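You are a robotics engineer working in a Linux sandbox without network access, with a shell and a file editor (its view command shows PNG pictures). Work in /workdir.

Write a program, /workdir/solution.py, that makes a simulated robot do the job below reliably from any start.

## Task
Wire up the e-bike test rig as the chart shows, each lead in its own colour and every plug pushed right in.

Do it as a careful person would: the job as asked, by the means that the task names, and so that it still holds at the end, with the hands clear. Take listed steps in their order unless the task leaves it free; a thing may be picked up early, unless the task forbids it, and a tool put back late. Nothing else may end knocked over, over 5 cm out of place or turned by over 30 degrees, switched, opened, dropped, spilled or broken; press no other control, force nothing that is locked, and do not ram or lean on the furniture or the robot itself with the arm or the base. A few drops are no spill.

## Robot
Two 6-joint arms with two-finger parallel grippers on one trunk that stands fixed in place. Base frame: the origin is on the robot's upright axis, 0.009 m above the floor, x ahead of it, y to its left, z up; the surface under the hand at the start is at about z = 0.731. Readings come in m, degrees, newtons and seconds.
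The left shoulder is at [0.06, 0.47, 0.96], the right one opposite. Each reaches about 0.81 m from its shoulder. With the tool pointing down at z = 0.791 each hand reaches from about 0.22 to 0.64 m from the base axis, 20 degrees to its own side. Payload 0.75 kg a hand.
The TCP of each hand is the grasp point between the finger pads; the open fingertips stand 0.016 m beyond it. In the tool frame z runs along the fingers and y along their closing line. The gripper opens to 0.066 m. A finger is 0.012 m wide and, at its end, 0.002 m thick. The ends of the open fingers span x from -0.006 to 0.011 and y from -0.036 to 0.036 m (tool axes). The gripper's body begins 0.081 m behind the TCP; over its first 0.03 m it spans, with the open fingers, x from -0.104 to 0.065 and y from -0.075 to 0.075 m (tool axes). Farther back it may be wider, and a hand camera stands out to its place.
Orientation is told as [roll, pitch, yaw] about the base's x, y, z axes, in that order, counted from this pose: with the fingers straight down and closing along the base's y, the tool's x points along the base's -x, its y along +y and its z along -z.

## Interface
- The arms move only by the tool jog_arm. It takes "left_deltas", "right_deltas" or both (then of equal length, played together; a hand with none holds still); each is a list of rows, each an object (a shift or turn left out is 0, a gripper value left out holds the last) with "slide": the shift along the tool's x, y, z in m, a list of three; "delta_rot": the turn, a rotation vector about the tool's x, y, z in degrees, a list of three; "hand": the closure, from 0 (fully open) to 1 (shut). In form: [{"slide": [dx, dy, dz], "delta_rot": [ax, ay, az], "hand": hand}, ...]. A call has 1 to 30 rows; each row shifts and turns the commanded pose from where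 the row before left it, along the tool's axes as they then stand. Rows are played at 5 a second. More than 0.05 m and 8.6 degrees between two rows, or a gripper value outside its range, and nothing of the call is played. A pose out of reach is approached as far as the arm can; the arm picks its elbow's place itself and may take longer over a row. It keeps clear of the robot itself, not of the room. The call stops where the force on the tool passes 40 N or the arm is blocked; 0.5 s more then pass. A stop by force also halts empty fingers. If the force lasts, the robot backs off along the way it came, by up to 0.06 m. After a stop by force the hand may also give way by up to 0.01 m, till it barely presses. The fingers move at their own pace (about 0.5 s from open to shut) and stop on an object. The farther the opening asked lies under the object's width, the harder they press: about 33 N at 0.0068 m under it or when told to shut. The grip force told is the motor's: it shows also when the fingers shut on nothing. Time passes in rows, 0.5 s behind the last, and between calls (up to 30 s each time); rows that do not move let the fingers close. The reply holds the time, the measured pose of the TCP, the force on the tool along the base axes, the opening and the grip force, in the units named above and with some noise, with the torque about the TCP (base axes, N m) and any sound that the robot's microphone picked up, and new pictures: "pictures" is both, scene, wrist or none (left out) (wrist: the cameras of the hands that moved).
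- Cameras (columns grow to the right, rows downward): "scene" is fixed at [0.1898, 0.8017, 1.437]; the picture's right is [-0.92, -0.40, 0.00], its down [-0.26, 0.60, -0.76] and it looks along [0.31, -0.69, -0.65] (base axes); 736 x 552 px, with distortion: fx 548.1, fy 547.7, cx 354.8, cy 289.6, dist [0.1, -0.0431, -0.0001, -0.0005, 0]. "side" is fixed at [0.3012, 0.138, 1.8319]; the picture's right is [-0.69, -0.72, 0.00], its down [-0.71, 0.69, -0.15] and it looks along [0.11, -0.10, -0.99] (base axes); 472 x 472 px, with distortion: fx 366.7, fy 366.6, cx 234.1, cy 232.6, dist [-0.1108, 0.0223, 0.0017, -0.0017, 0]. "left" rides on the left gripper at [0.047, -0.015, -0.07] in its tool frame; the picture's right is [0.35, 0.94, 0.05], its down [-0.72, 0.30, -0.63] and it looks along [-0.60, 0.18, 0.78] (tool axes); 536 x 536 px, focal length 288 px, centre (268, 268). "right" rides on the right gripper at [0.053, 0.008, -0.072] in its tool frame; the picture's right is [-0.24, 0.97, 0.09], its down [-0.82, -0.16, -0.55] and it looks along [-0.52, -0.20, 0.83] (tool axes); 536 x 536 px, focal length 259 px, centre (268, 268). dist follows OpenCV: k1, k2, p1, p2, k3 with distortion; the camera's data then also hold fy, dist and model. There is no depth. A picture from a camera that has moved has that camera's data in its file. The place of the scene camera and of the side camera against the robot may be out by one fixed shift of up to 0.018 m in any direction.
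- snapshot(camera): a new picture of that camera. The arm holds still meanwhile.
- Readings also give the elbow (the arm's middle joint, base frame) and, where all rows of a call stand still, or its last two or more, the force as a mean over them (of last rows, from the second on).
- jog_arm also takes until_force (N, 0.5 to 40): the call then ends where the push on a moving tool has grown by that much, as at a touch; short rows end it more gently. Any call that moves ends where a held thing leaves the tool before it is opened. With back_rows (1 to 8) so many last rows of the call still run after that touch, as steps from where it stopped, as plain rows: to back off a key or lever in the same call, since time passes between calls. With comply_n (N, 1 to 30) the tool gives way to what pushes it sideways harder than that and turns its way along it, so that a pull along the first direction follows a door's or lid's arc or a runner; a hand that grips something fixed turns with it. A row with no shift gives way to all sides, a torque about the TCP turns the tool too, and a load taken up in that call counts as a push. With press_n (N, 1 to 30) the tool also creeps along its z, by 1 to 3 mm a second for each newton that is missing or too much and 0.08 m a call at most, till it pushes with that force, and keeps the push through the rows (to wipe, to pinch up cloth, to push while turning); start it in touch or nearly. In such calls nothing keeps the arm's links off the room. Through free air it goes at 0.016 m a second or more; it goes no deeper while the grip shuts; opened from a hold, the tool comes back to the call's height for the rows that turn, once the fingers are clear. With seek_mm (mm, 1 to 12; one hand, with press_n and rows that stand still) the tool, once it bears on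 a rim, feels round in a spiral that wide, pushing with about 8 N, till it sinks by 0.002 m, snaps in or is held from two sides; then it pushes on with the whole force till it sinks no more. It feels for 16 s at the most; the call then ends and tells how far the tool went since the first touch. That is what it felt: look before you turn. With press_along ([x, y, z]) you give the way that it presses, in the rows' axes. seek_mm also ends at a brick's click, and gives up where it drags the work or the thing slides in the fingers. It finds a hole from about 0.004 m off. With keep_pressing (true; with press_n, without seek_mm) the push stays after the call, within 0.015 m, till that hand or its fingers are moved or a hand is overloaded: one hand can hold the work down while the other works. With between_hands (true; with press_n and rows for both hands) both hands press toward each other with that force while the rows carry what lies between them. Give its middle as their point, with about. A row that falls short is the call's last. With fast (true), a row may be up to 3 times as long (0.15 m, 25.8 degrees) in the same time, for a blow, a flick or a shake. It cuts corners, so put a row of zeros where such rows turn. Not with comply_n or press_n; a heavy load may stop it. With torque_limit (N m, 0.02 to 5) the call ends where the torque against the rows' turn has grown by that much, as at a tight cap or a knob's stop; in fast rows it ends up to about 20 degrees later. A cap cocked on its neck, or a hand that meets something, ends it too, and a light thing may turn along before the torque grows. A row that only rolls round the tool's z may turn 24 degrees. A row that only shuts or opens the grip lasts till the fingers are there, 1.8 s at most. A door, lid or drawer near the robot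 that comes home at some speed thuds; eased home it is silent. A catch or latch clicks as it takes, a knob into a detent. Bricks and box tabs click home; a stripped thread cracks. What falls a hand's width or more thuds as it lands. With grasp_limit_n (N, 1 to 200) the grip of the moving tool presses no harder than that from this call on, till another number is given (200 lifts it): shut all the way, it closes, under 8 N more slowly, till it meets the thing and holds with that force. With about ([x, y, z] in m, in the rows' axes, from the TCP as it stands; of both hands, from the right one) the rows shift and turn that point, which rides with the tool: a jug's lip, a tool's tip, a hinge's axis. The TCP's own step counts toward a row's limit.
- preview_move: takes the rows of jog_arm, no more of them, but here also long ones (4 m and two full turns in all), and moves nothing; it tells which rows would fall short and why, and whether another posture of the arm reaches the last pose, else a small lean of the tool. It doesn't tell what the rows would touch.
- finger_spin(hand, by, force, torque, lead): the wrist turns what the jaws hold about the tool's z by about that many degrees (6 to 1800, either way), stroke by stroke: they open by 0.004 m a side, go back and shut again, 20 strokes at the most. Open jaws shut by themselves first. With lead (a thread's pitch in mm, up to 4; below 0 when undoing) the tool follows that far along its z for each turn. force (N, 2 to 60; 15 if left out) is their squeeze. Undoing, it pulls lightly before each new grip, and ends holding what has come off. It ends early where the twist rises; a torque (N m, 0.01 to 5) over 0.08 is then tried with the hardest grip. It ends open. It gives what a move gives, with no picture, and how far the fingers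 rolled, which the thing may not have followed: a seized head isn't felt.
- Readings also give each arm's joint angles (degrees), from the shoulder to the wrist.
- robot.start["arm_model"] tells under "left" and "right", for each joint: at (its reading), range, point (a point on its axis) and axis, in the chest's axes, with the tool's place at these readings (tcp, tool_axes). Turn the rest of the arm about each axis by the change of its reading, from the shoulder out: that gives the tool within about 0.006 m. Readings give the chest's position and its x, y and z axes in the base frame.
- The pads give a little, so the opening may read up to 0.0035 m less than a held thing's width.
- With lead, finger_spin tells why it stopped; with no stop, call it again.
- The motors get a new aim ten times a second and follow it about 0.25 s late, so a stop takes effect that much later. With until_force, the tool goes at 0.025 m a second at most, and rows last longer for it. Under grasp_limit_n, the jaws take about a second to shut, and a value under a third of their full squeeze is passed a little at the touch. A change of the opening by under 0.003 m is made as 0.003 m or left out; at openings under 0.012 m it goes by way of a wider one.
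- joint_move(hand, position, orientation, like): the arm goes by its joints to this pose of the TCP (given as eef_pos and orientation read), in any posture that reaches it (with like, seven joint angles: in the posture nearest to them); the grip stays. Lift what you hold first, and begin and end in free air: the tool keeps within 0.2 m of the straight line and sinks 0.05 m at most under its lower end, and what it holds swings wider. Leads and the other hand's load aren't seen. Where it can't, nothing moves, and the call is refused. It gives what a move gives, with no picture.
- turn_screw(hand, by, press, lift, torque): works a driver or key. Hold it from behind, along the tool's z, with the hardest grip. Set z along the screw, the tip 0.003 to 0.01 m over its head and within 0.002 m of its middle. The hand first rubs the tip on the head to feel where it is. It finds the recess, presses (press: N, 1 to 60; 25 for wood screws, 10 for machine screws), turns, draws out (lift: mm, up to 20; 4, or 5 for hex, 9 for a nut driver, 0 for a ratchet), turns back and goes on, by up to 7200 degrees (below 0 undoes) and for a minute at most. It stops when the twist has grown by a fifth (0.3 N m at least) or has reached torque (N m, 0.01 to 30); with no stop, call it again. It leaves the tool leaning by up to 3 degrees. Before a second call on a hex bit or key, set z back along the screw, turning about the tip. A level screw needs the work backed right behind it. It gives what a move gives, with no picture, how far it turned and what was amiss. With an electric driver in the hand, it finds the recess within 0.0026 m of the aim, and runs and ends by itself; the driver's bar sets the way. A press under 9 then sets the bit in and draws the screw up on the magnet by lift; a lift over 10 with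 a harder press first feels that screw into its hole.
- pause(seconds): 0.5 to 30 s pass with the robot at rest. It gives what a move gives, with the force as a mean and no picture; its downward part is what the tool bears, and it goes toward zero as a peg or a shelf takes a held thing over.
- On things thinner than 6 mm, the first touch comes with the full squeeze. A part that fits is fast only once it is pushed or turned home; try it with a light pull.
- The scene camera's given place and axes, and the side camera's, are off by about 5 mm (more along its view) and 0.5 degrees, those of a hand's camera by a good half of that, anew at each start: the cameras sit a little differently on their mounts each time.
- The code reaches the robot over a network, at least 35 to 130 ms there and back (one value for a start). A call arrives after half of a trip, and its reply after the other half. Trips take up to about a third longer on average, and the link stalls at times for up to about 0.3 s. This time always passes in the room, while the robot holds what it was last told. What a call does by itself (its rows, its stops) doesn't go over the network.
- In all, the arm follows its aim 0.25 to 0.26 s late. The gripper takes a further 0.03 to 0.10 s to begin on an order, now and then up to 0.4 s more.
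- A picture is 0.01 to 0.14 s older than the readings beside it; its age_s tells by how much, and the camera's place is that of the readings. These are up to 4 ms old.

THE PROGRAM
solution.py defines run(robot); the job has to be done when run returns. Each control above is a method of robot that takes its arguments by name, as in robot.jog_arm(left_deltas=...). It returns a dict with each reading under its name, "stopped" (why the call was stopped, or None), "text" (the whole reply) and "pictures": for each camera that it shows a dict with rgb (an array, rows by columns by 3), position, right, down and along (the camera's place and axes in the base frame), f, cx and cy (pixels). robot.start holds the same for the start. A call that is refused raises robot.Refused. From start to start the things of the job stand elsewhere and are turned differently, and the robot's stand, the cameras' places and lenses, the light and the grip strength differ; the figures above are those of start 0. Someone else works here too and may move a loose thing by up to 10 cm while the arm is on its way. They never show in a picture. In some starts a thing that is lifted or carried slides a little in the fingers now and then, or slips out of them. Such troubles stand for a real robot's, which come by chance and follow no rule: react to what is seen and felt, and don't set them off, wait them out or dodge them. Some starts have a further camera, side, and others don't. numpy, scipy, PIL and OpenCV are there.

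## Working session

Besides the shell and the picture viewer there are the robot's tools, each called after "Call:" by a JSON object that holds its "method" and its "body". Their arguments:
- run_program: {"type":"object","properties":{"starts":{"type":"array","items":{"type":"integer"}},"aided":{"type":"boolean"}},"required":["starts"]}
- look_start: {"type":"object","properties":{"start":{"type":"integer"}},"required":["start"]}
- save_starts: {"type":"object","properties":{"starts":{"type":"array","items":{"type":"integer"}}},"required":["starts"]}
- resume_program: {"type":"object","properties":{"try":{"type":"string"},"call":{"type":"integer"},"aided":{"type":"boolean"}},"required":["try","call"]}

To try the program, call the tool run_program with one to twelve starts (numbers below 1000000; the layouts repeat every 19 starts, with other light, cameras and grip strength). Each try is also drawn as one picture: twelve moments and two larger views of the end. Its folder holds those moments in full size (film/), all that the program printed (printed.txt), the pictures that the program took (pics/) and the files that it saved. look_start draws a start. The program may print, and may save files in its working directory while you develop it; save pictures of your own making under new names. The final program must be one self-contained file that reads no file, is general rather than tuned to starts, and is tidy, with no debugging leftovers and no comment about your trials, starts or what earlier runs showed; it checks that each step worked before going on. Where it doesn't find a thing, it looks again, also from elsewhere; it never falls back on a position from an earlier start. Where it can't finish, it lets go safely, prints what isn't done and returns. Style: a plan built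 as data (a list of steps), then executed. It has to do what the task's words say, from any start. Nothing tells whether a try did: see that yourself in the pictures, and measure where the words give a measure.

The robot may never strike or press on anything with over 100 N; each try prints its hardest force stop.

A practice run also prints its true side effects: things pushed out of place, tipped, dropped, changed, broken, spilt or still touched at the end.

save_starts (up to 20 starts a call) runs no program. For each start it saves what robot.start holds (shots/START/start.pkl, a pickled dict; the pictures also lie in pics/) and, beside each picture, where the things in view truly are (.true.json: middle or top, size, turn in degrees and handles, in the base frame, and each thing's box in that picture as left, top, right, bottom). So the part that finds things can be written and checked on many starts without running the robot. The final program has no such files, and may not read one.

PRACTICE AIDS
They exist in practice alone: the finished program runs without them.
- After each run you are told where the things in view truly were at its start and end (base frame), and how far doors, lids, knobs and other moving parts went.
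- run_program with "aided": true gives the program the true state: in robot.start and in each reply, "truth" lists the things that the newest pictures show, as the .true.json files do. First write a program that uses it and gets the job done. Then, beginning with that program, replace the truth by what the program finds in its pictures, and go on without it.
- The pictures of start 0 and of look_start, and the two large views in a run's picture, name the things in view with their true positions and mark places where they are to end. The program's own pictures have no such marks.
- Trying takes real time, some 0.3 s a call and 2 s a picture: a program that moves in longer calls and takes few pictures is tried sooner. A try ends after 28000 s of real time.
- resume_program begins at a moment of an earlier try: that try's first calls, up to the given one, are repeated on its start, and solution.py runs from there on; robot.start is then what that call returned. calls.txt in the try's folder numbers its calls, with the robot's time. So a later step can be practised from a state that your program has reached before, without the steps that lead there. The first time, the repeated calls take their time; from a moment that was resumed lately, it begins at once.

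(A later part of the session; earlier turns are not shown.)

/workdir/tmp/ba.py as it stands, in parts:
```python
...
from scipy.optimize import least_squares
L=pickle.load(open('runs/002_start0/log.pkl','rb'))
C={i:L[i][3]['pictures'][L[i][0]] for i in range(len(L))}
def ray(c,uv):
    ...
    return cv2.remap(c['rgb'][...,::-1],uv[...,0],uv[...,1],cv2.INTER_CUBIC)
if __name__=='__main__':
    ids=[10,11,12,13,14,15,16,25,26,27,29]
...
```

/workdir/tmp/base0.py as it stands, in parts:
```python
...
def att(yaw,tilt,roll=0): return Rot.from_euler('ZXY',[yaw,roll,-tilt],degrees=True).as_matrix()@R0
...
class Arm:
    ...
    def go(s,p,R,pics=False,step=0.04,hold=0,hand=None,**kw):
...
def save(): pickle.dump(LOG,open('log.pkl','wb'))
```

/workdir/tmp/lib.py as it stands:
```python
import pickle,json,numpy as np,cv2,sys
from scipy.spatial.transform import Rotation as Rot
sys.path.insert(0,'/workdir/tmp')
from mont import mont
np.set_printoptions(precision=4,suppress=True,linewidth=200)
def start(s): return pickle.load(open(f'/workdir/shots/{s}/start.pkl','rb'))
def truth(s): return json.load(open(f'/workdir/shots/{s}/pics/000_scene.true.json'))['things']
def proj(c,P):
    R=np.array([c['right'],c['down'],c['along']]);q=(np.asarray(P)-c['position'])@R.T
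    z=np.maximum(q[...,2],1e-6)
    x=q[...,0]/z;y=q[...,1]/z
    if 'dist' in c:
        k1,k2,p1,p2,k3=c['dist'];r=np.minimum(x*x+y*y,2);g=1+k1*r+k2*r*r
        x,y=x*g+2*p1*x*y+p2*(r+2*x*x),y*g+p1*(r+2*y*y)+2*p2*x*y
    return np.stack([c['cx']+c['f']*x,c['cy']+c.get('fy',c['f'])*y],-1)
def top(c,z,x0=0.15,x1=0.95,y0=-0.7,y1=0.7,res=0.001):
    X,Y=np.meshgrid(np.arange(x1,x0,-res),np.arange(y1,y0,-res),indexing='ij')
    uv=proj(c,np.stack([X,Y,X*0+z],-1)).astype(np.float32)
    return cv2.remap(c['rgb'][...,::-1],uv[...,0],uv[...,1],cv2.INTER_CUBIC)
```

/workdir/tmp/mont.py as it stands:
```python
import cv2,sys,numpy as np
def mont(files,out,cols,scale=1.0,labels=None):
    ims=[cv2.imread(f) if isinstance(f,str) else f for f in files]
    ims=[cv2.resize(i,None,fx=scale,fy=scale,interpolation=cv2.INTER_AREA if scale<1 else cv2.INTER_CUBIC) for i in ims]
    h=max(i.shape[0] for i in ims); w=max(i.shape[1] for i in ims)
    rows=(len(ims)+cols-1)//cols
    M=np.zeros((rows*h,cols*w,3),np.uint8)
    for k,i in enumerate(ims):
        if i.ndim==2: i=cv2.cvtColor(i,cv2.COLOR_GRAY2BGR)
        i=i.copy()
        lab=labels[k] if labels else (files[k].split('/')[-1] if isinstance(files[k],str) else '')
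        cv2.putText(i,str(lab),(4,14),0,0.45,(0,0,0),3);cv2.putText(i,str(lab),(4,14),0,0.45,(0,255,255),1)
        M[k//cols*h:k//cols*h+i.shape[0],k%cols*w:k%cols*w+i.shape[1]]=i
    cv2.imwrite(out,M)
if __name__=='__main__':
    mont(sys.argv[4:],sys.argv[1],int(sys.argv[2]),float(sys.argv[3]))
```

View /workdir/tmp/m.jpg

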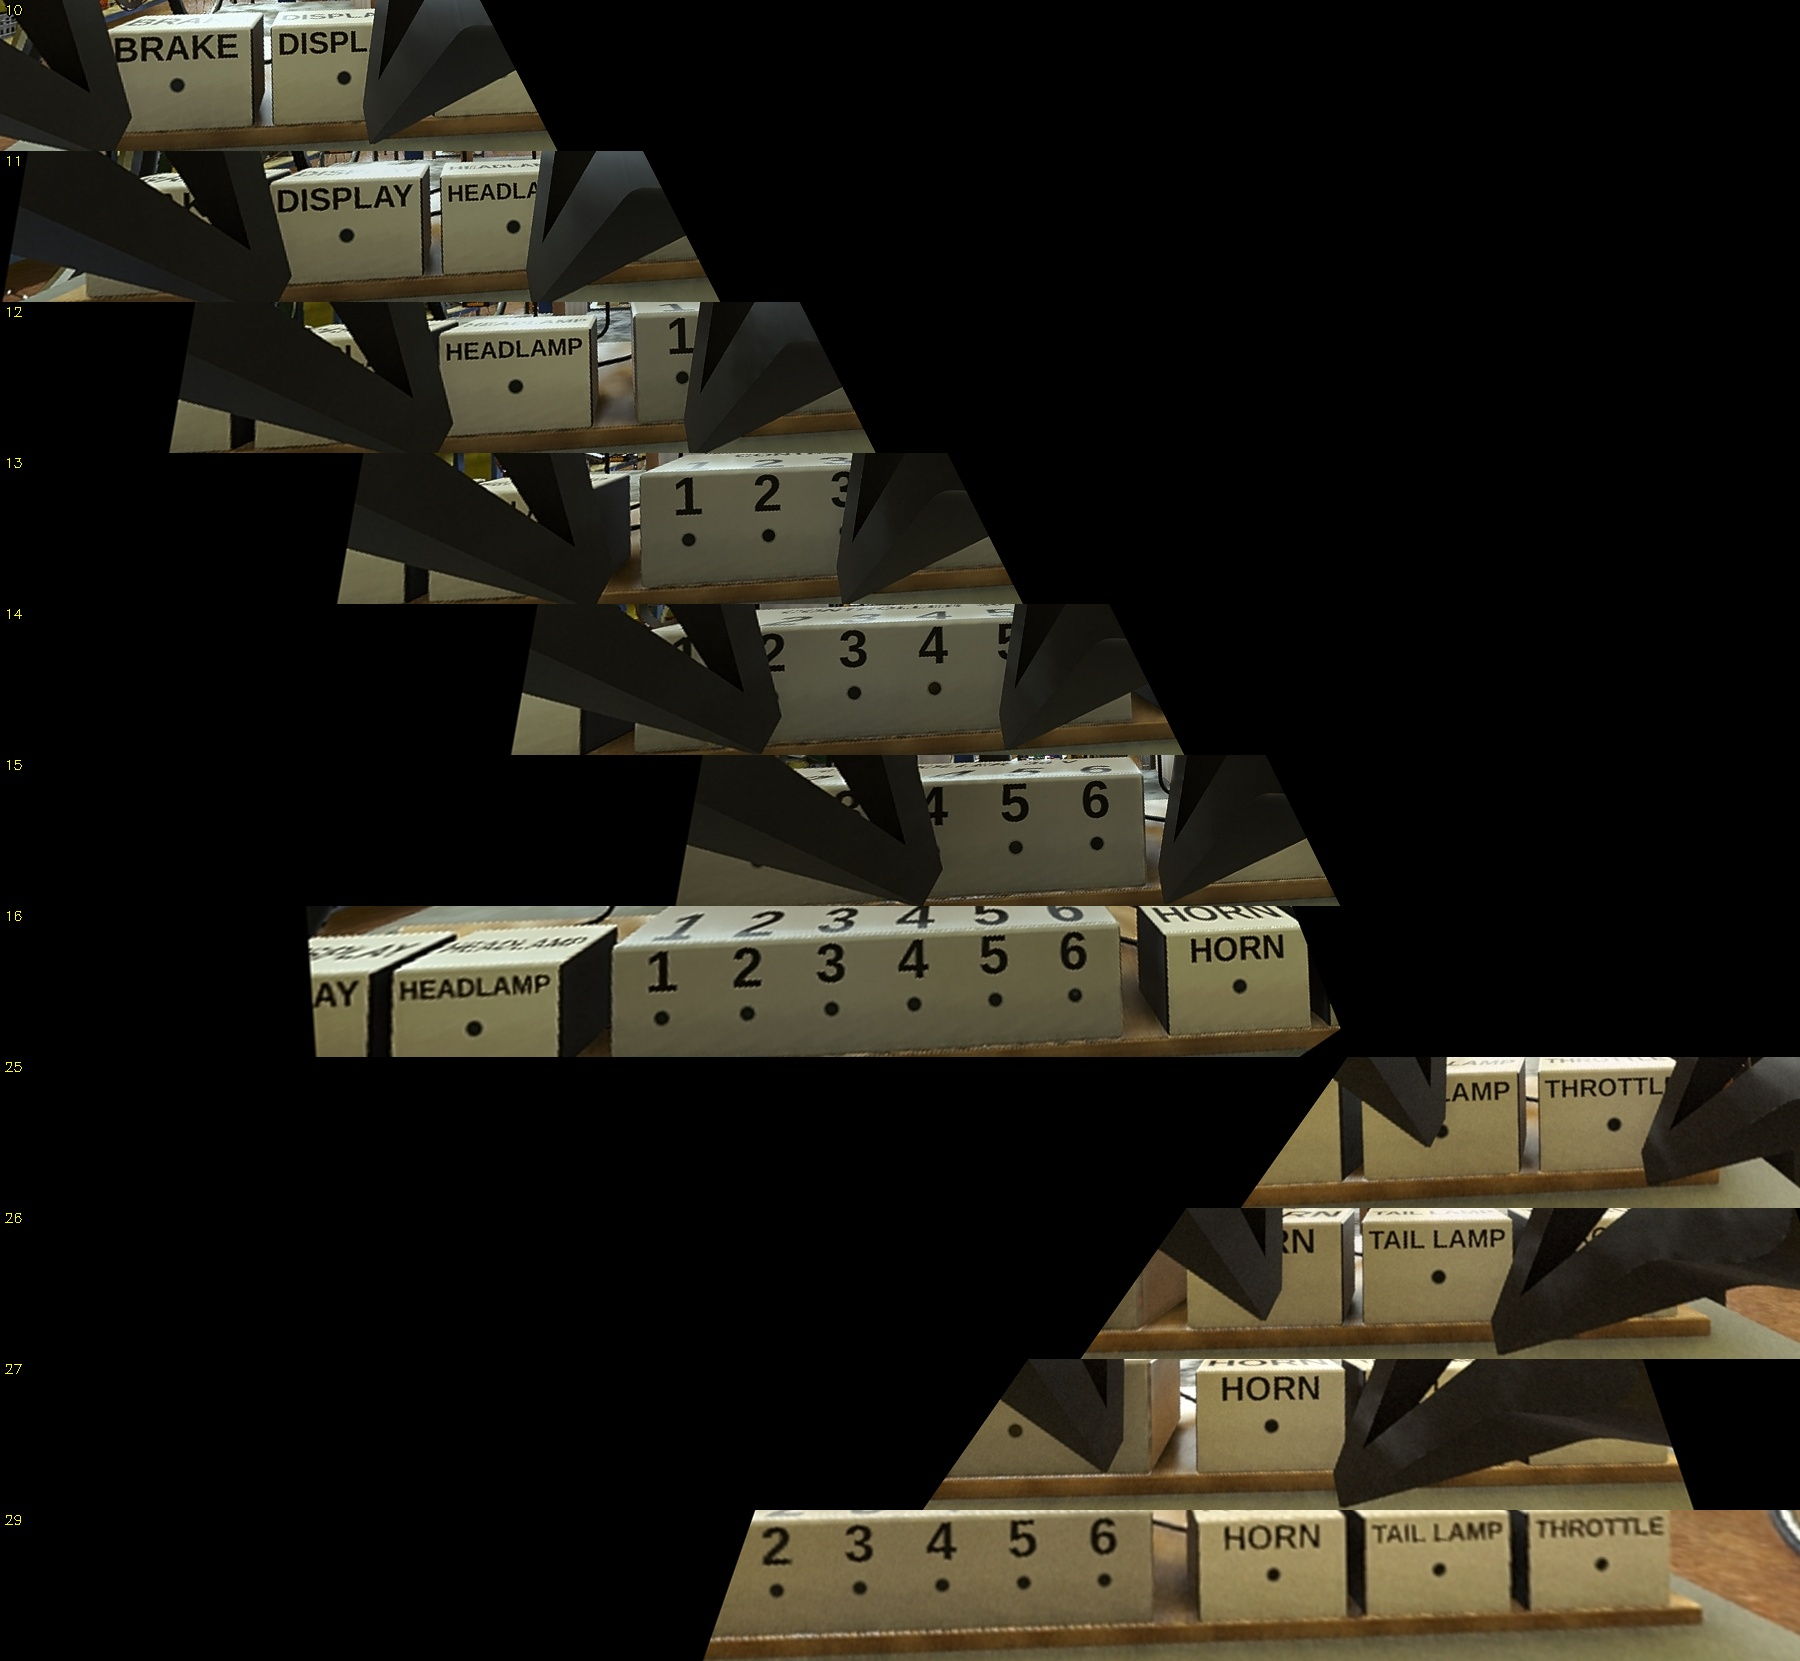

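```bash
cd /workdir; cat > tmp/ba2.py <<'E'
import sys;sys.path.insert(0,'tmp')
from lib import *
from scipy.optimize import least_squares
from scipy.sparse import lil_matrix
import scipy.sparse as sp, scipy.sparse.linalg as spl
def tracks_of(C):
    sift=cv2.SIFT_create(contrastThreshold=0.025,enable_precise_upscale=True)
    F={}
    for i,c in C.items():
        k,d=sift.detectAndCompute(cv2.cvtColor(c['rgb'],cv2.COLOR_RGB2GRAY),None)
        d=np.sqrt(d/d.sum(1,keepdims=True))
        F[i]=(np.array([p.pt for p in k]),d)
    par={}
    def find(a):
        while par.setdefault(a,a)!=a: a=par[a]
        return a
    bf=cv2.BFMatcher()
    ids=list(C)
    for a in ids:
        for b in ids:
            if b<=a: continue
            m=[x for x,y in bf.knnMatch(F[a][1],F[b][1],k=2) if x.distance<0.72*y.distance]
            m=[x for x in m if np.linalg.norm(F[a][0][x.queryIdx]-F[b][0][x.trainIdx])>3]
            if len(m)<20: continue
            pa=(F[a][0][[x.queryIdx for x in m]]-267.5)/C[a]['f'];pb=(F[b][0][[x.trainIdx for x in m]]-267.5)/C[b]['f']
            E,inl=cv2.findEssentialMat(pa,pb,np.eye(3),cv2.RANSAC,0.999,0.8/280)
            if inl is None or inl.sum()<18: continue
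            for x,k in zip(m,inl.ravel()):
                if k: par[find((a,x.queryIdx))]=find((b,x.trainIdx))
    T={}
    for n in par: T.setdefault(find(n),[]).append(n)
    return [[(i,F[i][0][k]) for i,k in t] for t in T.values() if len(t)>=3 and len({i for i,k in t})==len(t)]
def CR(c):
    u,s,v=np.linalg.svd(np.array([c['right'],c['down'],c['along']]).T);return u@v
def ba(C,T,sp_=0.01,sr=0.06):
    ids=list(C);ix={i:k for k,i in enumerate(ids)}
    R0=np.array([CR(C[i]) for i in ids]);P0=np.array([C[i]['position'] for i in ids]);f=np.array([C[i]['f'] for i in ids])
    X=[];ob=[]
    for t in T:
        A=np.zeros((3,3));b=np.zeros(3);ds=[]
        for i,uv in t:
            k=ix[i];d=R0[k]@np.r_[(uv-267.5)/f[k],1];d/=np.linalg.norm(d);M=np.eye(3)-np.outer(d,d);A+=M;b+=M@P0[k];ds.append(d)
        x=np.linalg.solve(A+1e-9*np.eye(3),b)
        e=[np.dot((x-P0[ix[i]])/np.linalg.norm(x-P0[ix[i]]),d) for (i,_),d in zip(t,ds)]
        if min(e)<np.cos(0.1): continue
        for i,uv in t: ob.append((ix[i],len(X),*uv))
        X.append(x)
    X=np.array(X);ob=np.array(ob);ci=ob[:,0].astype(int);pi=ob[:,1].astype(int);uv=ob[:,2:]
    R=R0.copy();P=P0.copy();n=len(ids)
    for it in range(60):
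        D=X[pi]-P[ci];q=np.einsum('nji,nj->ni',R[ci],D);q[:,2]=np.maximum(q[:,2],0.02)
        r=q[:,:2]/q[:,2:]*f[ci,None]+267.5-uv
        e=np.linalg.norm(r,axis=1);s=max(0.5,10*0.85**it);w=1/np.sqrt(1+(e/s)**2)/0.4
        Jq=np.zeros((len(q),2,3));Jq[:,0,0]=Jq[:,1,1]=1/q[:,2];Jq[:,:,2]=-q[:,:2]/q[:,2:]**2;Jq*=(f[ci]*w)[:,None,None]
        JX=np.einsum('nab,ncb->nac',Jq,R[ci]);JR=np.cross(JX,D[:,None,:])
        rows=np.repeat(np.arange(2*len(q)),9)
        cols=np.repeat(np.c_[6*ci[:,None]+np.arange(6),6*n+3*pi[:,None]+np.arange(3)],2,0).ravel()
        J=sp.csr_matrix((np.concatenate([-JX,JR,JX],2).ravel(),(rows,cols)),shape=(2*len(q),6*n+X.size))
        pw=np.r_[np.tile([1/sp_]*3+[1/sr]*3,n),np.zeros(X.size)]
        pr=np.r_[np.c_[P-P0,Rot.from_matrix(R@R0.transpose(0,2,1)).as_rotvec()].ravel(),np.zeros(X.size)]
        H=J.T@J+sp.diags(pw**2+(30 if it<30 else 3))
        dx=-spl.spsolve(H.tocsc(),J.T@(r*w[:,None]).ravel()+pw**2*pr)
        dc=dx[:6*n].reshape(n,6);P+=dc[:,:3];R=Rot.from_rotvec(dc[:,3:]).as_matrix()@R;X+=dx[6*n:].reshape(-1,3)
    print('pts',len(X),'median',np.median(e))
    return {i:(P[k],R[k],int(((ci==k)&(e<1)).sum())) for i,k in ix.items()},X
if __name__=='__main__':
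    L=pickle.load(open('runs/002_start0/log.pkl','rb'))
    C={i:L[i][3]['pictures'][L[i][0]] for i in range(len(L)-1)}
    T=tracks_of(C)
    S,X=ba(C,T)
    for i,(P,R,n) in S.items():
        print(i,L[i][0],L[i][1],n,np.round((P-C[i]['position'])*1e3,1),np.round(np.degrees(Rot.from_matrix(R@CR(C[i]).T).as_rotvec()),2))
    pickle.dump((S,X),open('tmp/ba0.pkl','wb'))
E
time python3 tmp/ba2.py
```

```text
pts 704 median 0.14937148606312378
0 right [ 0.3  -0.35  1.  ] 51 [-1.5  0.7  0.8] [-1.22  0.2  -1.5 ]
1 left [0.42 0.4  0.95] 31 [ -5.9   3.6 -11.4] [ 1.75 -1.5  -0.75]
2 left [0.42 0.2  0.95] 85 [-1.5  7.9 -3.8] [ 1.2  -1.71 -0.61]
3 left [0.42 0.05 0.95] 222 [2.5 2.  2.9] [ 0.63 -1.55 -0.06]
4 left [0.49 0.02 0.83] 196 [-0.2 -3.6  3.1] [ 0.89 -1.5  -0.7 ]
5 left [0.49 0.1  0.83] 147 [ 0.4 -6.3  0.5] [ 0.88 -1.53 -1.46]
6 left [0.49 0.18 0.83] 100 [-1.4 -4.3 -0.4] [ 1.02 -1.17 -1.78]
7 left [0.49 0.26 0.83] 61 [-3.  -1.2 -2. ] [ 1.13 -0.94 -1.98]
8 left [0.49 0.34 0.83] 40 [-3.7 -0.5 -4.3] [ 1.15 -0.83 -2.26]
9 left [0.49 0.42 0.83] 26 [-5.   0.3 -6.4] [ 1.33 -0.61 -2.06]
10 left [0.5  0.42 0.79] 20 [-5.1 -2.3 -2.7] [ 0.24  0.07 -1.54]
11 left [0.5  0.34 0.79] 67 [-6.1  1.1 -1.9] [ 0.52 -0.14 -2.67]
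12 left [0.5  0.26 0.79] 68 [-5.3 -0.2 -1.2] [ 0.72 -0.34 -2.59]
13 left [0.5  0.18 0.79] 140 [-3.9 -0.3  0.3] [ 0.78 -0.66 -2.36]
14 left [0.5  0.1  0.79] 193 [-2.1  0.7  0.8] [ 0.85 -1.11 -2.15]
15 left [0.5  0.02 0.79] 181 [ 0.8 -1.4  2. ] [ 0.88 -1.53 -1.42]
16 left [0.42 0.1  0.9 ] 193 [ 0.3 -8.2  4.3] [ 0.37 -0.99 -1.72]
17 left [0.5 0.1 1. ] 148 [-0.1 -0.5  2.7] [ 1.34 -1.88 -0.97]
18 left [0.3 0.4 1. ] 38 [-7.4 -6.  18.1] [2.65 0.58 0.26]
19 right [ 0.42 -0.2   0.95] 85 [-0.4  2.8 -3. ] [-1.22  0.16 -1.52]
20 right [0.42 0.   0.95] 189 [2.9 3.  1.9] [-1.22  1.61 -0.48]
21 right [0.48 0.02 0.83] 159 [2.5 3.7 2.3] [-0.79  1.96 -0.62]
22 right [ 0.48 -0.06  0.83] 72 [5.4 7.  1.4] [-0.58  1.77 -0.59]
23 right [ 0.48 -0.14  0.83] 72 [10.9  4.5 -2.7] [-0.6   1.11 -0.68]
24 right [ 0.48 -0.22  0.83] 7 [1.4 1.2 0.7] [-0.64  1.49 -0.63]
25 right [ 0.49 -0.22  0.79] 4 [ 0.7  0.1 -0.1] [ 0.26  2.16 -1.68]
26 right [ 0.49 -0.14  0.79] 91 [ 9.4 -3.5  0.6] [-0.16  1.49 -0.66]
27 right [ 0.49 -0.06  0.79] 103 [ 6.1 -0.6 -0.5] [-0.29  1.55 -0.58]
28 right [0.49 0.02 0.79] 108 [ 5.  -2.8 -1.9] [-0.29  1.6  -0.54]
29 right [0.42 0.   0.9 ] 202 [4.8 1.6 1.6] [ 0.15  1.15 -0.52]
30 right [ 0.3  -0.35  1.  ] 55 [-0.5  1.7 -1.5] [-1.1  -0.38 -1.31]
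real	0m22.869s
user	0m24.946s
sys	0m0.884s
```

```bash
cd /workdir; cat > tmp/ba3.py <<'E'
import sys;sys.path.insert(0,'tmp')
from ba2 import *
L=pickle.load(open('runs/002_start0/log.pkl','rb'))
C={i:dict(L[i][3]['pictures'][L[i][0]]) for i in range(len(L)-1)}
S,X=pickle.load(open('tmp/ba0.pkl','rb'))
def withpose(c,P,R): return dict(c,position=P,right=R[:,0],down=R[:,1],along=R[:,2],cx=267.5,cy=267.5)
D={i:withpose(C[i],*S[i][:2]) for i in C}
O=np.array([0.556,0.11,0.765]);Rr=Rot.from_euler('z',-3,degrees=True).as_matrix()
def blobs(c):
    g=cv2.cvtColor(c['rgb'],cv2.COLOR_RGB2GRAY).astype(np.float32)
    bg=cv2.morphologyEx(cv2.GaussianBlur(g,(0,0),0.8),cv2.MORPH_CLOSE,np.ones((19,19)))
    dk=1-g/(bg+1);n,lab,st,ce=cv2.connectedComponentsWithStats((dk>0.38).astype(np.uint8))
    out=[]
    for k in range(1,n):
        if not 8<st[k,4]<900: continue
        m=cv2.dilate((lab==k).astype(np.uint8),np.ones((3,3)))>0
        ys,xs=np.nonzero(m);w=np.clip(dk[m]-0.12,0,0.5)
        y2,x2=np.nonzero(lab==k);cov=np.cov(x2,y2)+np.eye(2)/12
        if st[k,4]/(4*np.pi*np.sqrt(np.linalg.det(cov)))<0.93: continue
        ev=np.linalg.eigvalsh(cov)
        if ev[1]>4*ev[0]: continue
        out.append((np.array([(xs*w).sum(),(ys*w).sum()])/w.sum(),st[k,4]))
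    return out
U=np.array([.352,.27,.188,.1,.06,.02,-.02,-.06,-.1,-.188,-.27,-.352])
H=np.c_[U*0,U,U*0]@Rr.T+O
B={i:blobs(C[i]) for i in C}
T0=tracks_of(C)
for rnd in range(3):
    TH=[[] for u in U]
    for i in C:
        if not B[i]: continue
        uv=proj(D[i],H);b=np.array([x[0] for x in B[i]])
        for k in range(12):
            z=(H[k]-D[i]['position'])@D[i]['along']
            e=np.linalg.norm(b-uv[k],axis=1)*z/D[i]['f']
            if z>0.03 and e.min()<(0.013 if rnd==0 else 0.006): TH[k].append((i,b[e.argmin()]))
    S,X=ba(C,T0+TH*4)
    H=X[-12:];D={i:withpose(C[i],*S[i][:2]) for i in C}
print([len(t) for t in TH]);print(H,np.linalg.norm(np.diff(H,axis=0),axis=1))
pickle.dump((S,X,H,D),open('tmp/ba1.pkl','wb'))
E
time python3 tmp/ba3.py
```

```text
pts 752 median 0.1400105073703607
pts 752 median 0.13990581088947487
pts 752 median 0.13990581088947487
[3, 5, 6, 7, 6, 6, 7, 7, 9, 6, 5, 2]
[[ 0.5662  0.4681  0.7592]
 [ 0.565   0.3823  0.7602]
 [ 0.5633  0.2964  0.7613]
 [ 0.5616  0.2104  0.7625]
 [ 0.5606  0.1697  0.7631]
 [ 0.5599  0.1293  0.7635]
 [ 0.5592  0.0887  0.7641]
 [ 0.5581  0.0481  0.7648]
 [ 0.5575  0.0074  0.7652]
 [ 0.5552 -0.0785  0.7668]
 [ 0.553  -0.1644  0.7681]
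 [ 0.5506 -0.2504  0.7696]] [0.0858 0.0859 0.086  0.0407 0.0405 0.0406 0.0406 0.0406 0.0859 0.086  0.086 ]
real	0m36.813s
user	0m39.462s
sys	0m2.027s
```

```bash
cd /workdir; cat > tmp/ba4.py <<'E'
import sys;sys.path.insert(0,'tmp')
from ba2 import *
S,X,H,D=pickle.load(open('tmp/ba1.pkl','rb'))
O=H.mean(0);ey=H[0]-H[-1];ey/=np.linalg.norm(ey)
Q=X-O;ez=np.array([0,0,1.]);ez-=ey*(ez@ey);ex=np.cross(ey,ez)
q=Q@np.c_[ex,ey,ez]
m=(abs(q[:,0])<0.002)&(abs(q[:,2])<0.03);print(m.sum())
a=np.polyfit(q[m,2],q[m,0],1);print('slope',np.degrees(a[0]),a[1])
ez=ez+a[0]*ex;ez/=np.linalg.norm(ez);ex=np.cross(ey,ez);Rr=np.c_[ex,ey,ez]
sc=0.71/np.linalg.norm(H[0]-H[-1]);print(sc,np.degrees(Rot.from_matrix(Rr).as_rotvec()))
E={i:dict(c,position=(c['position']-O)@Rr*sc,right=c['right']@Rr,down=c['down']@Rr,along=c['along']@Rr) for i,c in D.items()}
q=(X-O)@Rr*sc
pickle.dump((E,q),open('tmp/rigcams.pkl','wb'))
im=np.full((900,900,3),255,np.uint8)
for g in np.arange(-0.1,0.5,0.05):
    cv2.line(im,(int((g+.1)*1500),0),(int((g+.1)*1500),900),(200,200,200));cv2.putText(im,f'{g:.2f}',(int((g+.1)*1500),20),0,0.4,(0,0,0))
    cv2.line(im,(0,int((.5-g)*1500)),(900,int((.5-g)*1500)),(200,200,200));cv2.putText(im,f'{g:.2f}',(0,int((.5-g)*1500)),0,0.4,(0,0,0))
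for p in q:
    if abs(p[1])<0.45: cv2.circle(im,(int((p[0]+.1)*1500),int((.5-p[2])*1500)),2,(0,0,255),-1)
def face(c,u0,res=0.0002):
    Z,Y=np.meshgrid(np.arange(0.045,-0.045,-res),np.arange(u0+.055,u0-.055,-res),indexing='ij')
    uv=proj(c,np.stack([Z*0,Y,Z],-1)).astype(np.float32)
    im=cv2.remap(c['rgb'][...,::-1],uv[...,0],uv[...,1],cv2.INTER_CUBIC)
    for k in range(25,550,50): im[::4,k]=(0,0,255)
    for k in range(25,450,50): im[k,::4]=(0,0,255)
    return im[:450,:550]
M=np.vstack([np.hstack([face(E[11],.27),face(E[15],-.1)]),np.hstack([face(E[13],.1),face(E[27],-.185)])])
cv2.imwrite('tmp/m.jpg',np.hstack([im,M]))
E
time python3 tmp/ba4.py
```

```text
113
slope 1.7048542040651338 0.00012044537733768539
0.9879066445062338 [-0.813   1.7133 -1.2541]
real	0m0.414s
user	0m0.536s
sys	0m0.088s
```

View /workdir/tmp/m.jpg

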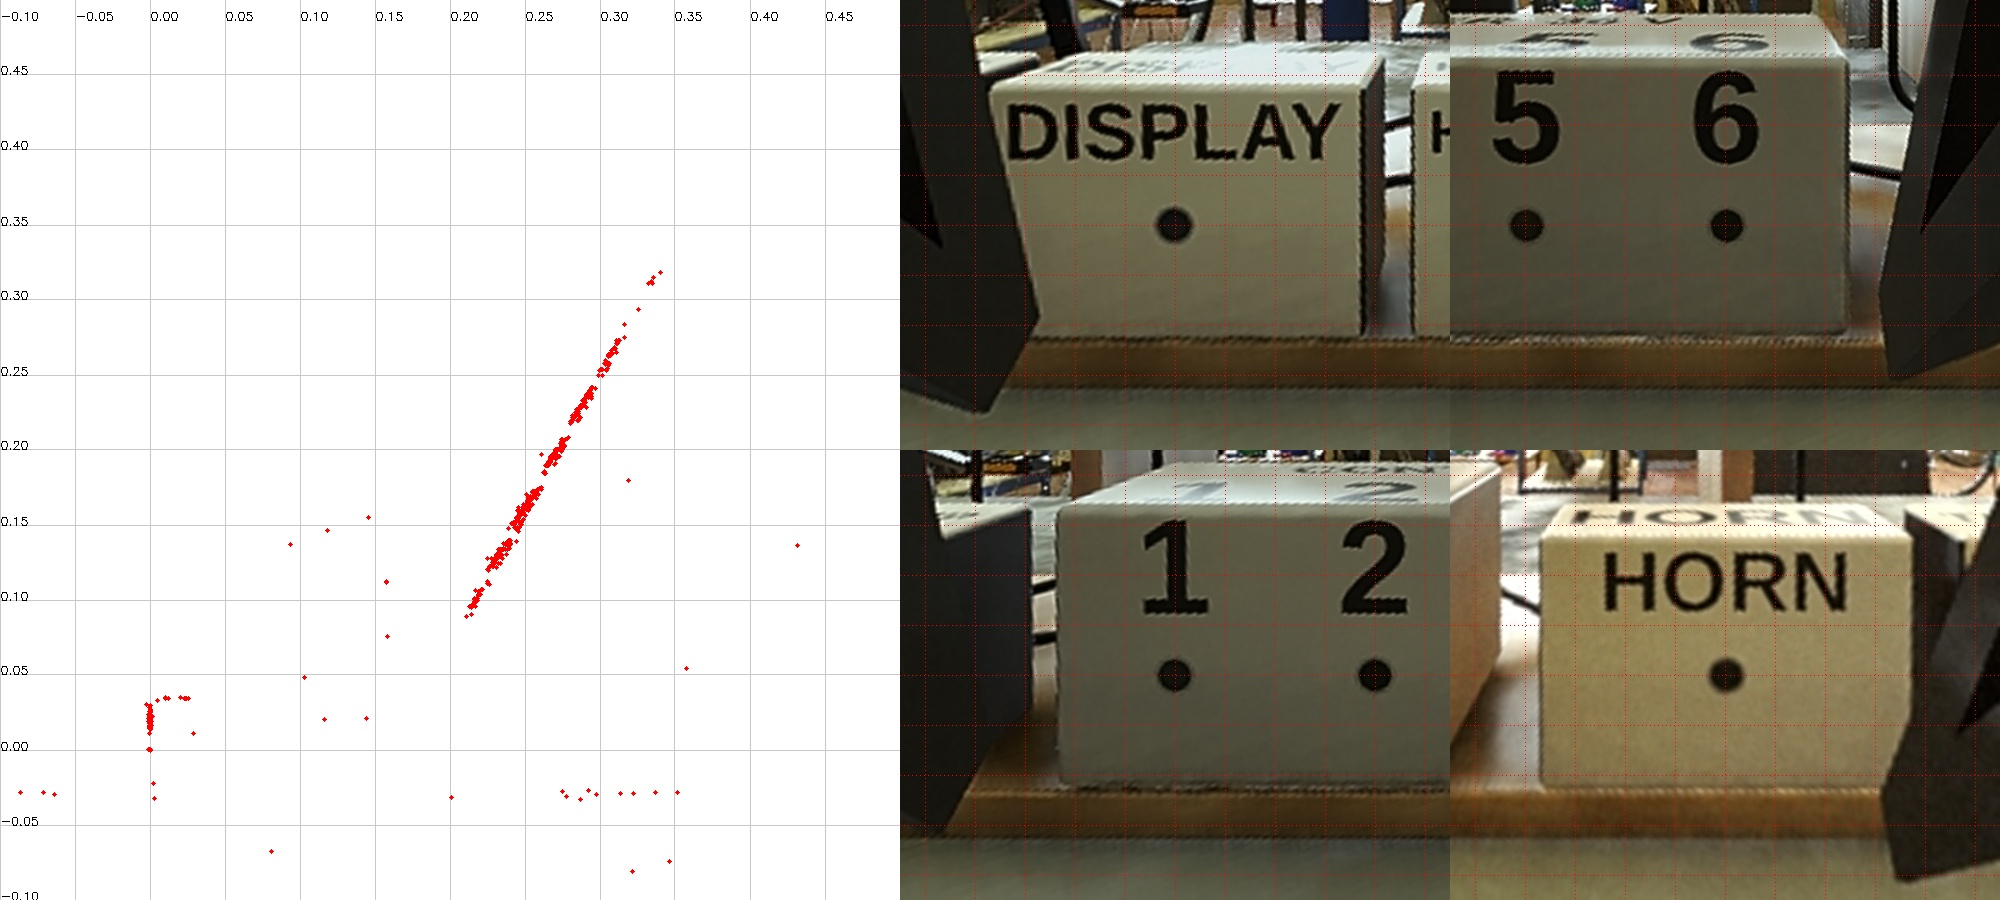

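```bash
cd /workdir; cat tmp/base0.py > solution.py; cat >> solution.py <<'E'
def run(robot):
    L=Arm(robot,'left');R=Arm(robot,'right')
    p=np.array([0.352,0.212,0.737]);A=att(76,25)
    L.go(p+[0,0,0.12],A,True)
    for h in (0.3,0.6,0.8,1.0,0.55):
        L.go(p+[0,0,0.12],A,True,hand=h)
    L.go(p+[0,0,0.06],A,True)
    L.go(p+[0.01,0.03,0.05],att(76,0),True,hand=0)
    L.go(p+[0.02,0.0,0.05],att(-14,0),True)
    L.go(p+[0.0,0.0,0.05],att(-14,25),True)
    L.go(p+[0.0,0.0,0.05],att(-70,20),True)
    L.go(p+[0,0,0.045],A,True,hand=0.55)
    R.go([0.33,0.08,0.80],att(70,30),True)
    r=L.go(p+[0,0,0.0],A,True,until_force=6,step=0.005);print(r['text'])
    save()
E
```

```text
(no output)
```

Call:
{"method": "run_program", "body": {"starts": [0]}}

```text
start 0: the program ran to its end; ended at 27 s after 14 calls; force stops 0; side effects: none; picture: runs/003_start0/film.png
truly, at the start (base frame, m): yellow lead middle [0.431, -0.004, 0.747]; yellow plug middle [0.436, 0.122, 0.737], turned -4.0 degrees; yellow plug middle [0.484, 0.103, 0.737], turned -26.0 degrees; red lead middle [0.376, -0.114, 0.736]; red plug middle [0.305, -0.22, 0.737], turned 156.0 degrees; red plug middle [0.35, -0.232, 0.737], turned 158.0 degrees; purple lead middle [0.417, -0.165, 0.736]; purple plug middle [0.385, -0.285, 0.737], turned 173.0 degrees; purple plug middle [0.435, -0.29, 0.737], turned -1.0 degrees; green lead middle [0.279, 0.319, 0.731]; green plug middle [0.318, 0.438, 0.737], turned -30.0 degrees; green plug middle [0.359, 0.414, 0.737], turned -30.0 degrees; orange lead middle [0.291, 0.103, 0.734]; orange plug middle [0.306, 0.227, 0.737], turned -18.0 degrees; orange plug middle [0.352, 0.212, 0.737], turned -14.0 degrees; blue lead middle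 [0.443, 0.342, 0.734]
truly, at the end (base frame, m): yellow lead middle [0.431, -0.004, 0.747]; yellow plug middle [0.436, 0.122, 0.737], turned -4.0 degrees; yellow plug middle [0.484, 0.103, 0.737], turned -26.0 degrees; red lead middle [0.376, -0.114, 0.736]; red plug middle [0.305, -0.22, 0.737], turned 156.0 degrees; purple lead middle [0.417, -0.165, 0.736]; purple plug middle [0.435, -0.29, 0.737], turned -1.0 degrees; green lead middle [0.279, 0.319, 0.731]; green plug middle [0.318, 0.438, 0.737], turned -30.0 degrees; green plug middle [0.359, 0.414, 0.737], turned -30.0 degrees; orange lead middle [0.291, 0.103, 0.734]; orange plug middle [0.306, 0.227, 0.737], turned -18.0 degrees; orange plug middle [0.352, 0.212, 0.737], turned -14.0 degrees; blue lead middle [0.443, 0.342, 0.734]; blue plug middle [0.478, 0.462, 0.737], turned 153.0 degrees; blue plug middle [0.521, 0.44, 0.737], turned 153.0 degrees
 0.046 0.0 None
left t 4.9 cmd [0.352 0.212 0.857] err mm [0.3 2.3 1.7] deg [-0.1 -0.1  0.4] F [-2.4, 2.7, 0.4] w 0.026 0.1 None
left t 5.9 cmd [0.352 0.212 0.857] err mm [0.4 2.1 1.7] deg [-0.1 -0.2  0.2] F [-0.7, 1.7, 0.7] w 0.013 0.0 None
left t 6.9 cmd [0.352 0.212 0.857] err mm [0.6 2.  1.7] deg [-0.1 -0.2  0.2] F [-1.4, 1.4, 0.1] w 0.0 25.7 None
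left t 7.9 cmd [0.352 0.212 0.857] err mm [0.6 2.  1.7] deg [-0.2 -0.2  0.3] F [-2.4, 2.3, 0.8] w 0.03 0.1 None
left t 8.9 cmd [0.352 0.212 0.797] err mm [ 2.3 -1.9  6.1] deg [-0.5 -0.3  0.4] F [0.8, -1.0, 1.3] w 0.03 0.1 None
left t 10.2 cmd [0.362 0.242 0.787] err mm [ 1.   0.6 -2.7] deg [ 0.6  0.3 -0.1] F [3.7, -2.7, -2.2] w 0.0659 0.0 None
left t 13.4 cmd [0.372 0.212 0.787] err mm [-0.2  1.2  2.2] deg [0.  0.  0.5] F [-2.5, 2.5, 0.8] w 0.0659 0.1 None
left t 14.8 cmd [0.352 0.212 0.787] err mm [ 1.6  0.8 -2.6] deg [0.2 0.4 0.9] F [1.9, -3.4, -2.1] w 0.0659 0.0 None
left t 17.4 cmd [0.352 0.212 0.787] err mm [-1.6 -0.3  1.5] deg [-0.1 -0.3 -0.1] F [-1.7, 2.1, 1.3] w 0.0659 0.0 None
left t 22.1 cmd [0.352 0.212 0.782] err mm [-0.8  0.3  2.9] deg [-0.2 -0.2 -0.5] F [-3.0, 2.7, 0.2] w 0.03 0.0 None
right t 24.8 cmd [0.33 0.08 0.8 ] err mm [  1.6 -26.8  34.4] deg [ -3.2   3.8 -10.5] F [-1.7, -3.8, 0.3] w 0.0659 0.1 None
left t 27.4 cmd [0.352 0.212 0.737] err mm [-1.2  0.5 12.6] deg [ 0.1 -0.  -0.4] F [-1.2, 0.5, 4.8] w 0.0304 1.2 stopped in row 10 (left hand): the force on the tool changed by as much as was asked; the commanded pose now lies on the row's line, as far along as the tool got
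time: 27.4
left_eef_pos: [0.3508, 0.2125, 0.7496]
left_orientation: [0.0, -25.1, 75.6]
left_contact_force: [-1.2, 0.5, 4.8]
left_wrist_torque: [-0.03, 0.05, -0.06]
left_width: 0.0304
left_finger_force: 1.2
left_joint angles: [51.5, 39.1, 0.0, 99.5, -23.1, 59.4, 142.1]
left_elbow: [0.2061, 0.2862, 1.1551]
right_eef_pos: [0.3309, 0.0537, 0.8336]
right_orientation: [2.4, -25.5, 58.7]
right_contact_force: [-0.2, -0.1, -0.5]
right_wrist_torque: [0.03, -0.04, -0.01]
right_width: 0.0659
right_finger_force: 0.0
right_joint angles: [62.4, 39.7, 0.0, 77.9, 1.3, 36.9, 2.3]
right_elbow: [0.17, -0.26, 1.1529]
left joints allow a turn about the tool's z of: [310.0, -30.0]
chest position: [-0.0001, 0.0, 0.96]
chest axes: [[1.0, 0.0, 0.0001], [0.0, 1.0, 0.0], [-0.0001, 0.0, 1.0]]
stopped in row 10 (left hand): the force on the tool changed by as much as was asked; the commanded pose now lies on the row's line, as far along as the tool got
```

```bash
cd /workdir; cat > tmp/show.py <<'E'
import sys;sys.path.insert(0,'/workdir/tmp')
from lib import *
L=pickle.load(open(sys.argv[1]+'/log.pkl','rb'))
ids=[int(a) for a in sys.argv[4:]]
mont([L[i][3]['pictures'][L[i][0]]['rgb'][::-1,::-1,::-1].copy() for i in ids],'/workdir/tmp/m.jpg',int(sys.argv[2]),float(sys.argv[3]),labels=ids)
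E
python3 tmp/show.py runs/003_start0 4 0.93 0 3 4 6 8 9 12 13; python3 -c "
import pickle
L=pickle.load(open('runs/003_start0/log.pkl','rb'));print(L[12][3]['text'][-700:])"
```

```text
2
left_joint angles: [51.6, 34.1, 0.0, 100.0, -22.3, 63.1, 140.3]
left_elbow: [0.1949, 0.2999, 1.175]
right_eef_pos: [0.3316, 0.0532, 0.8344]
right_orientation: [2.3, -25.5, 58.4]
right_contact_force: [-1.7, -3.8, 0.3]
right_wrist_torque: [-0.15, 0.07, 0.02]
right_width: 0.0659
right_finger_force: 0.1
right_joint angles: [62.4, 39.6, 0.0, 77.9, 0.9, 36.9, 2.8]
right_elbow: [0.17, -0.26, 1.1529]
right hand out of reach, approached as far as the arm can: row 10 (row 10: the arm would meet the other arm; short by 0.015 m and 4.0 degrees)
right joints allow a turn about the tool's z of: [170.0, 0.0]
chest position: [-0.0, 0.0, 0.96]
chest axes: [[1.0, 0.0, 0.0], [0.0, 1.0, 0.0], [0.0, 0.0, 1.0]]
```

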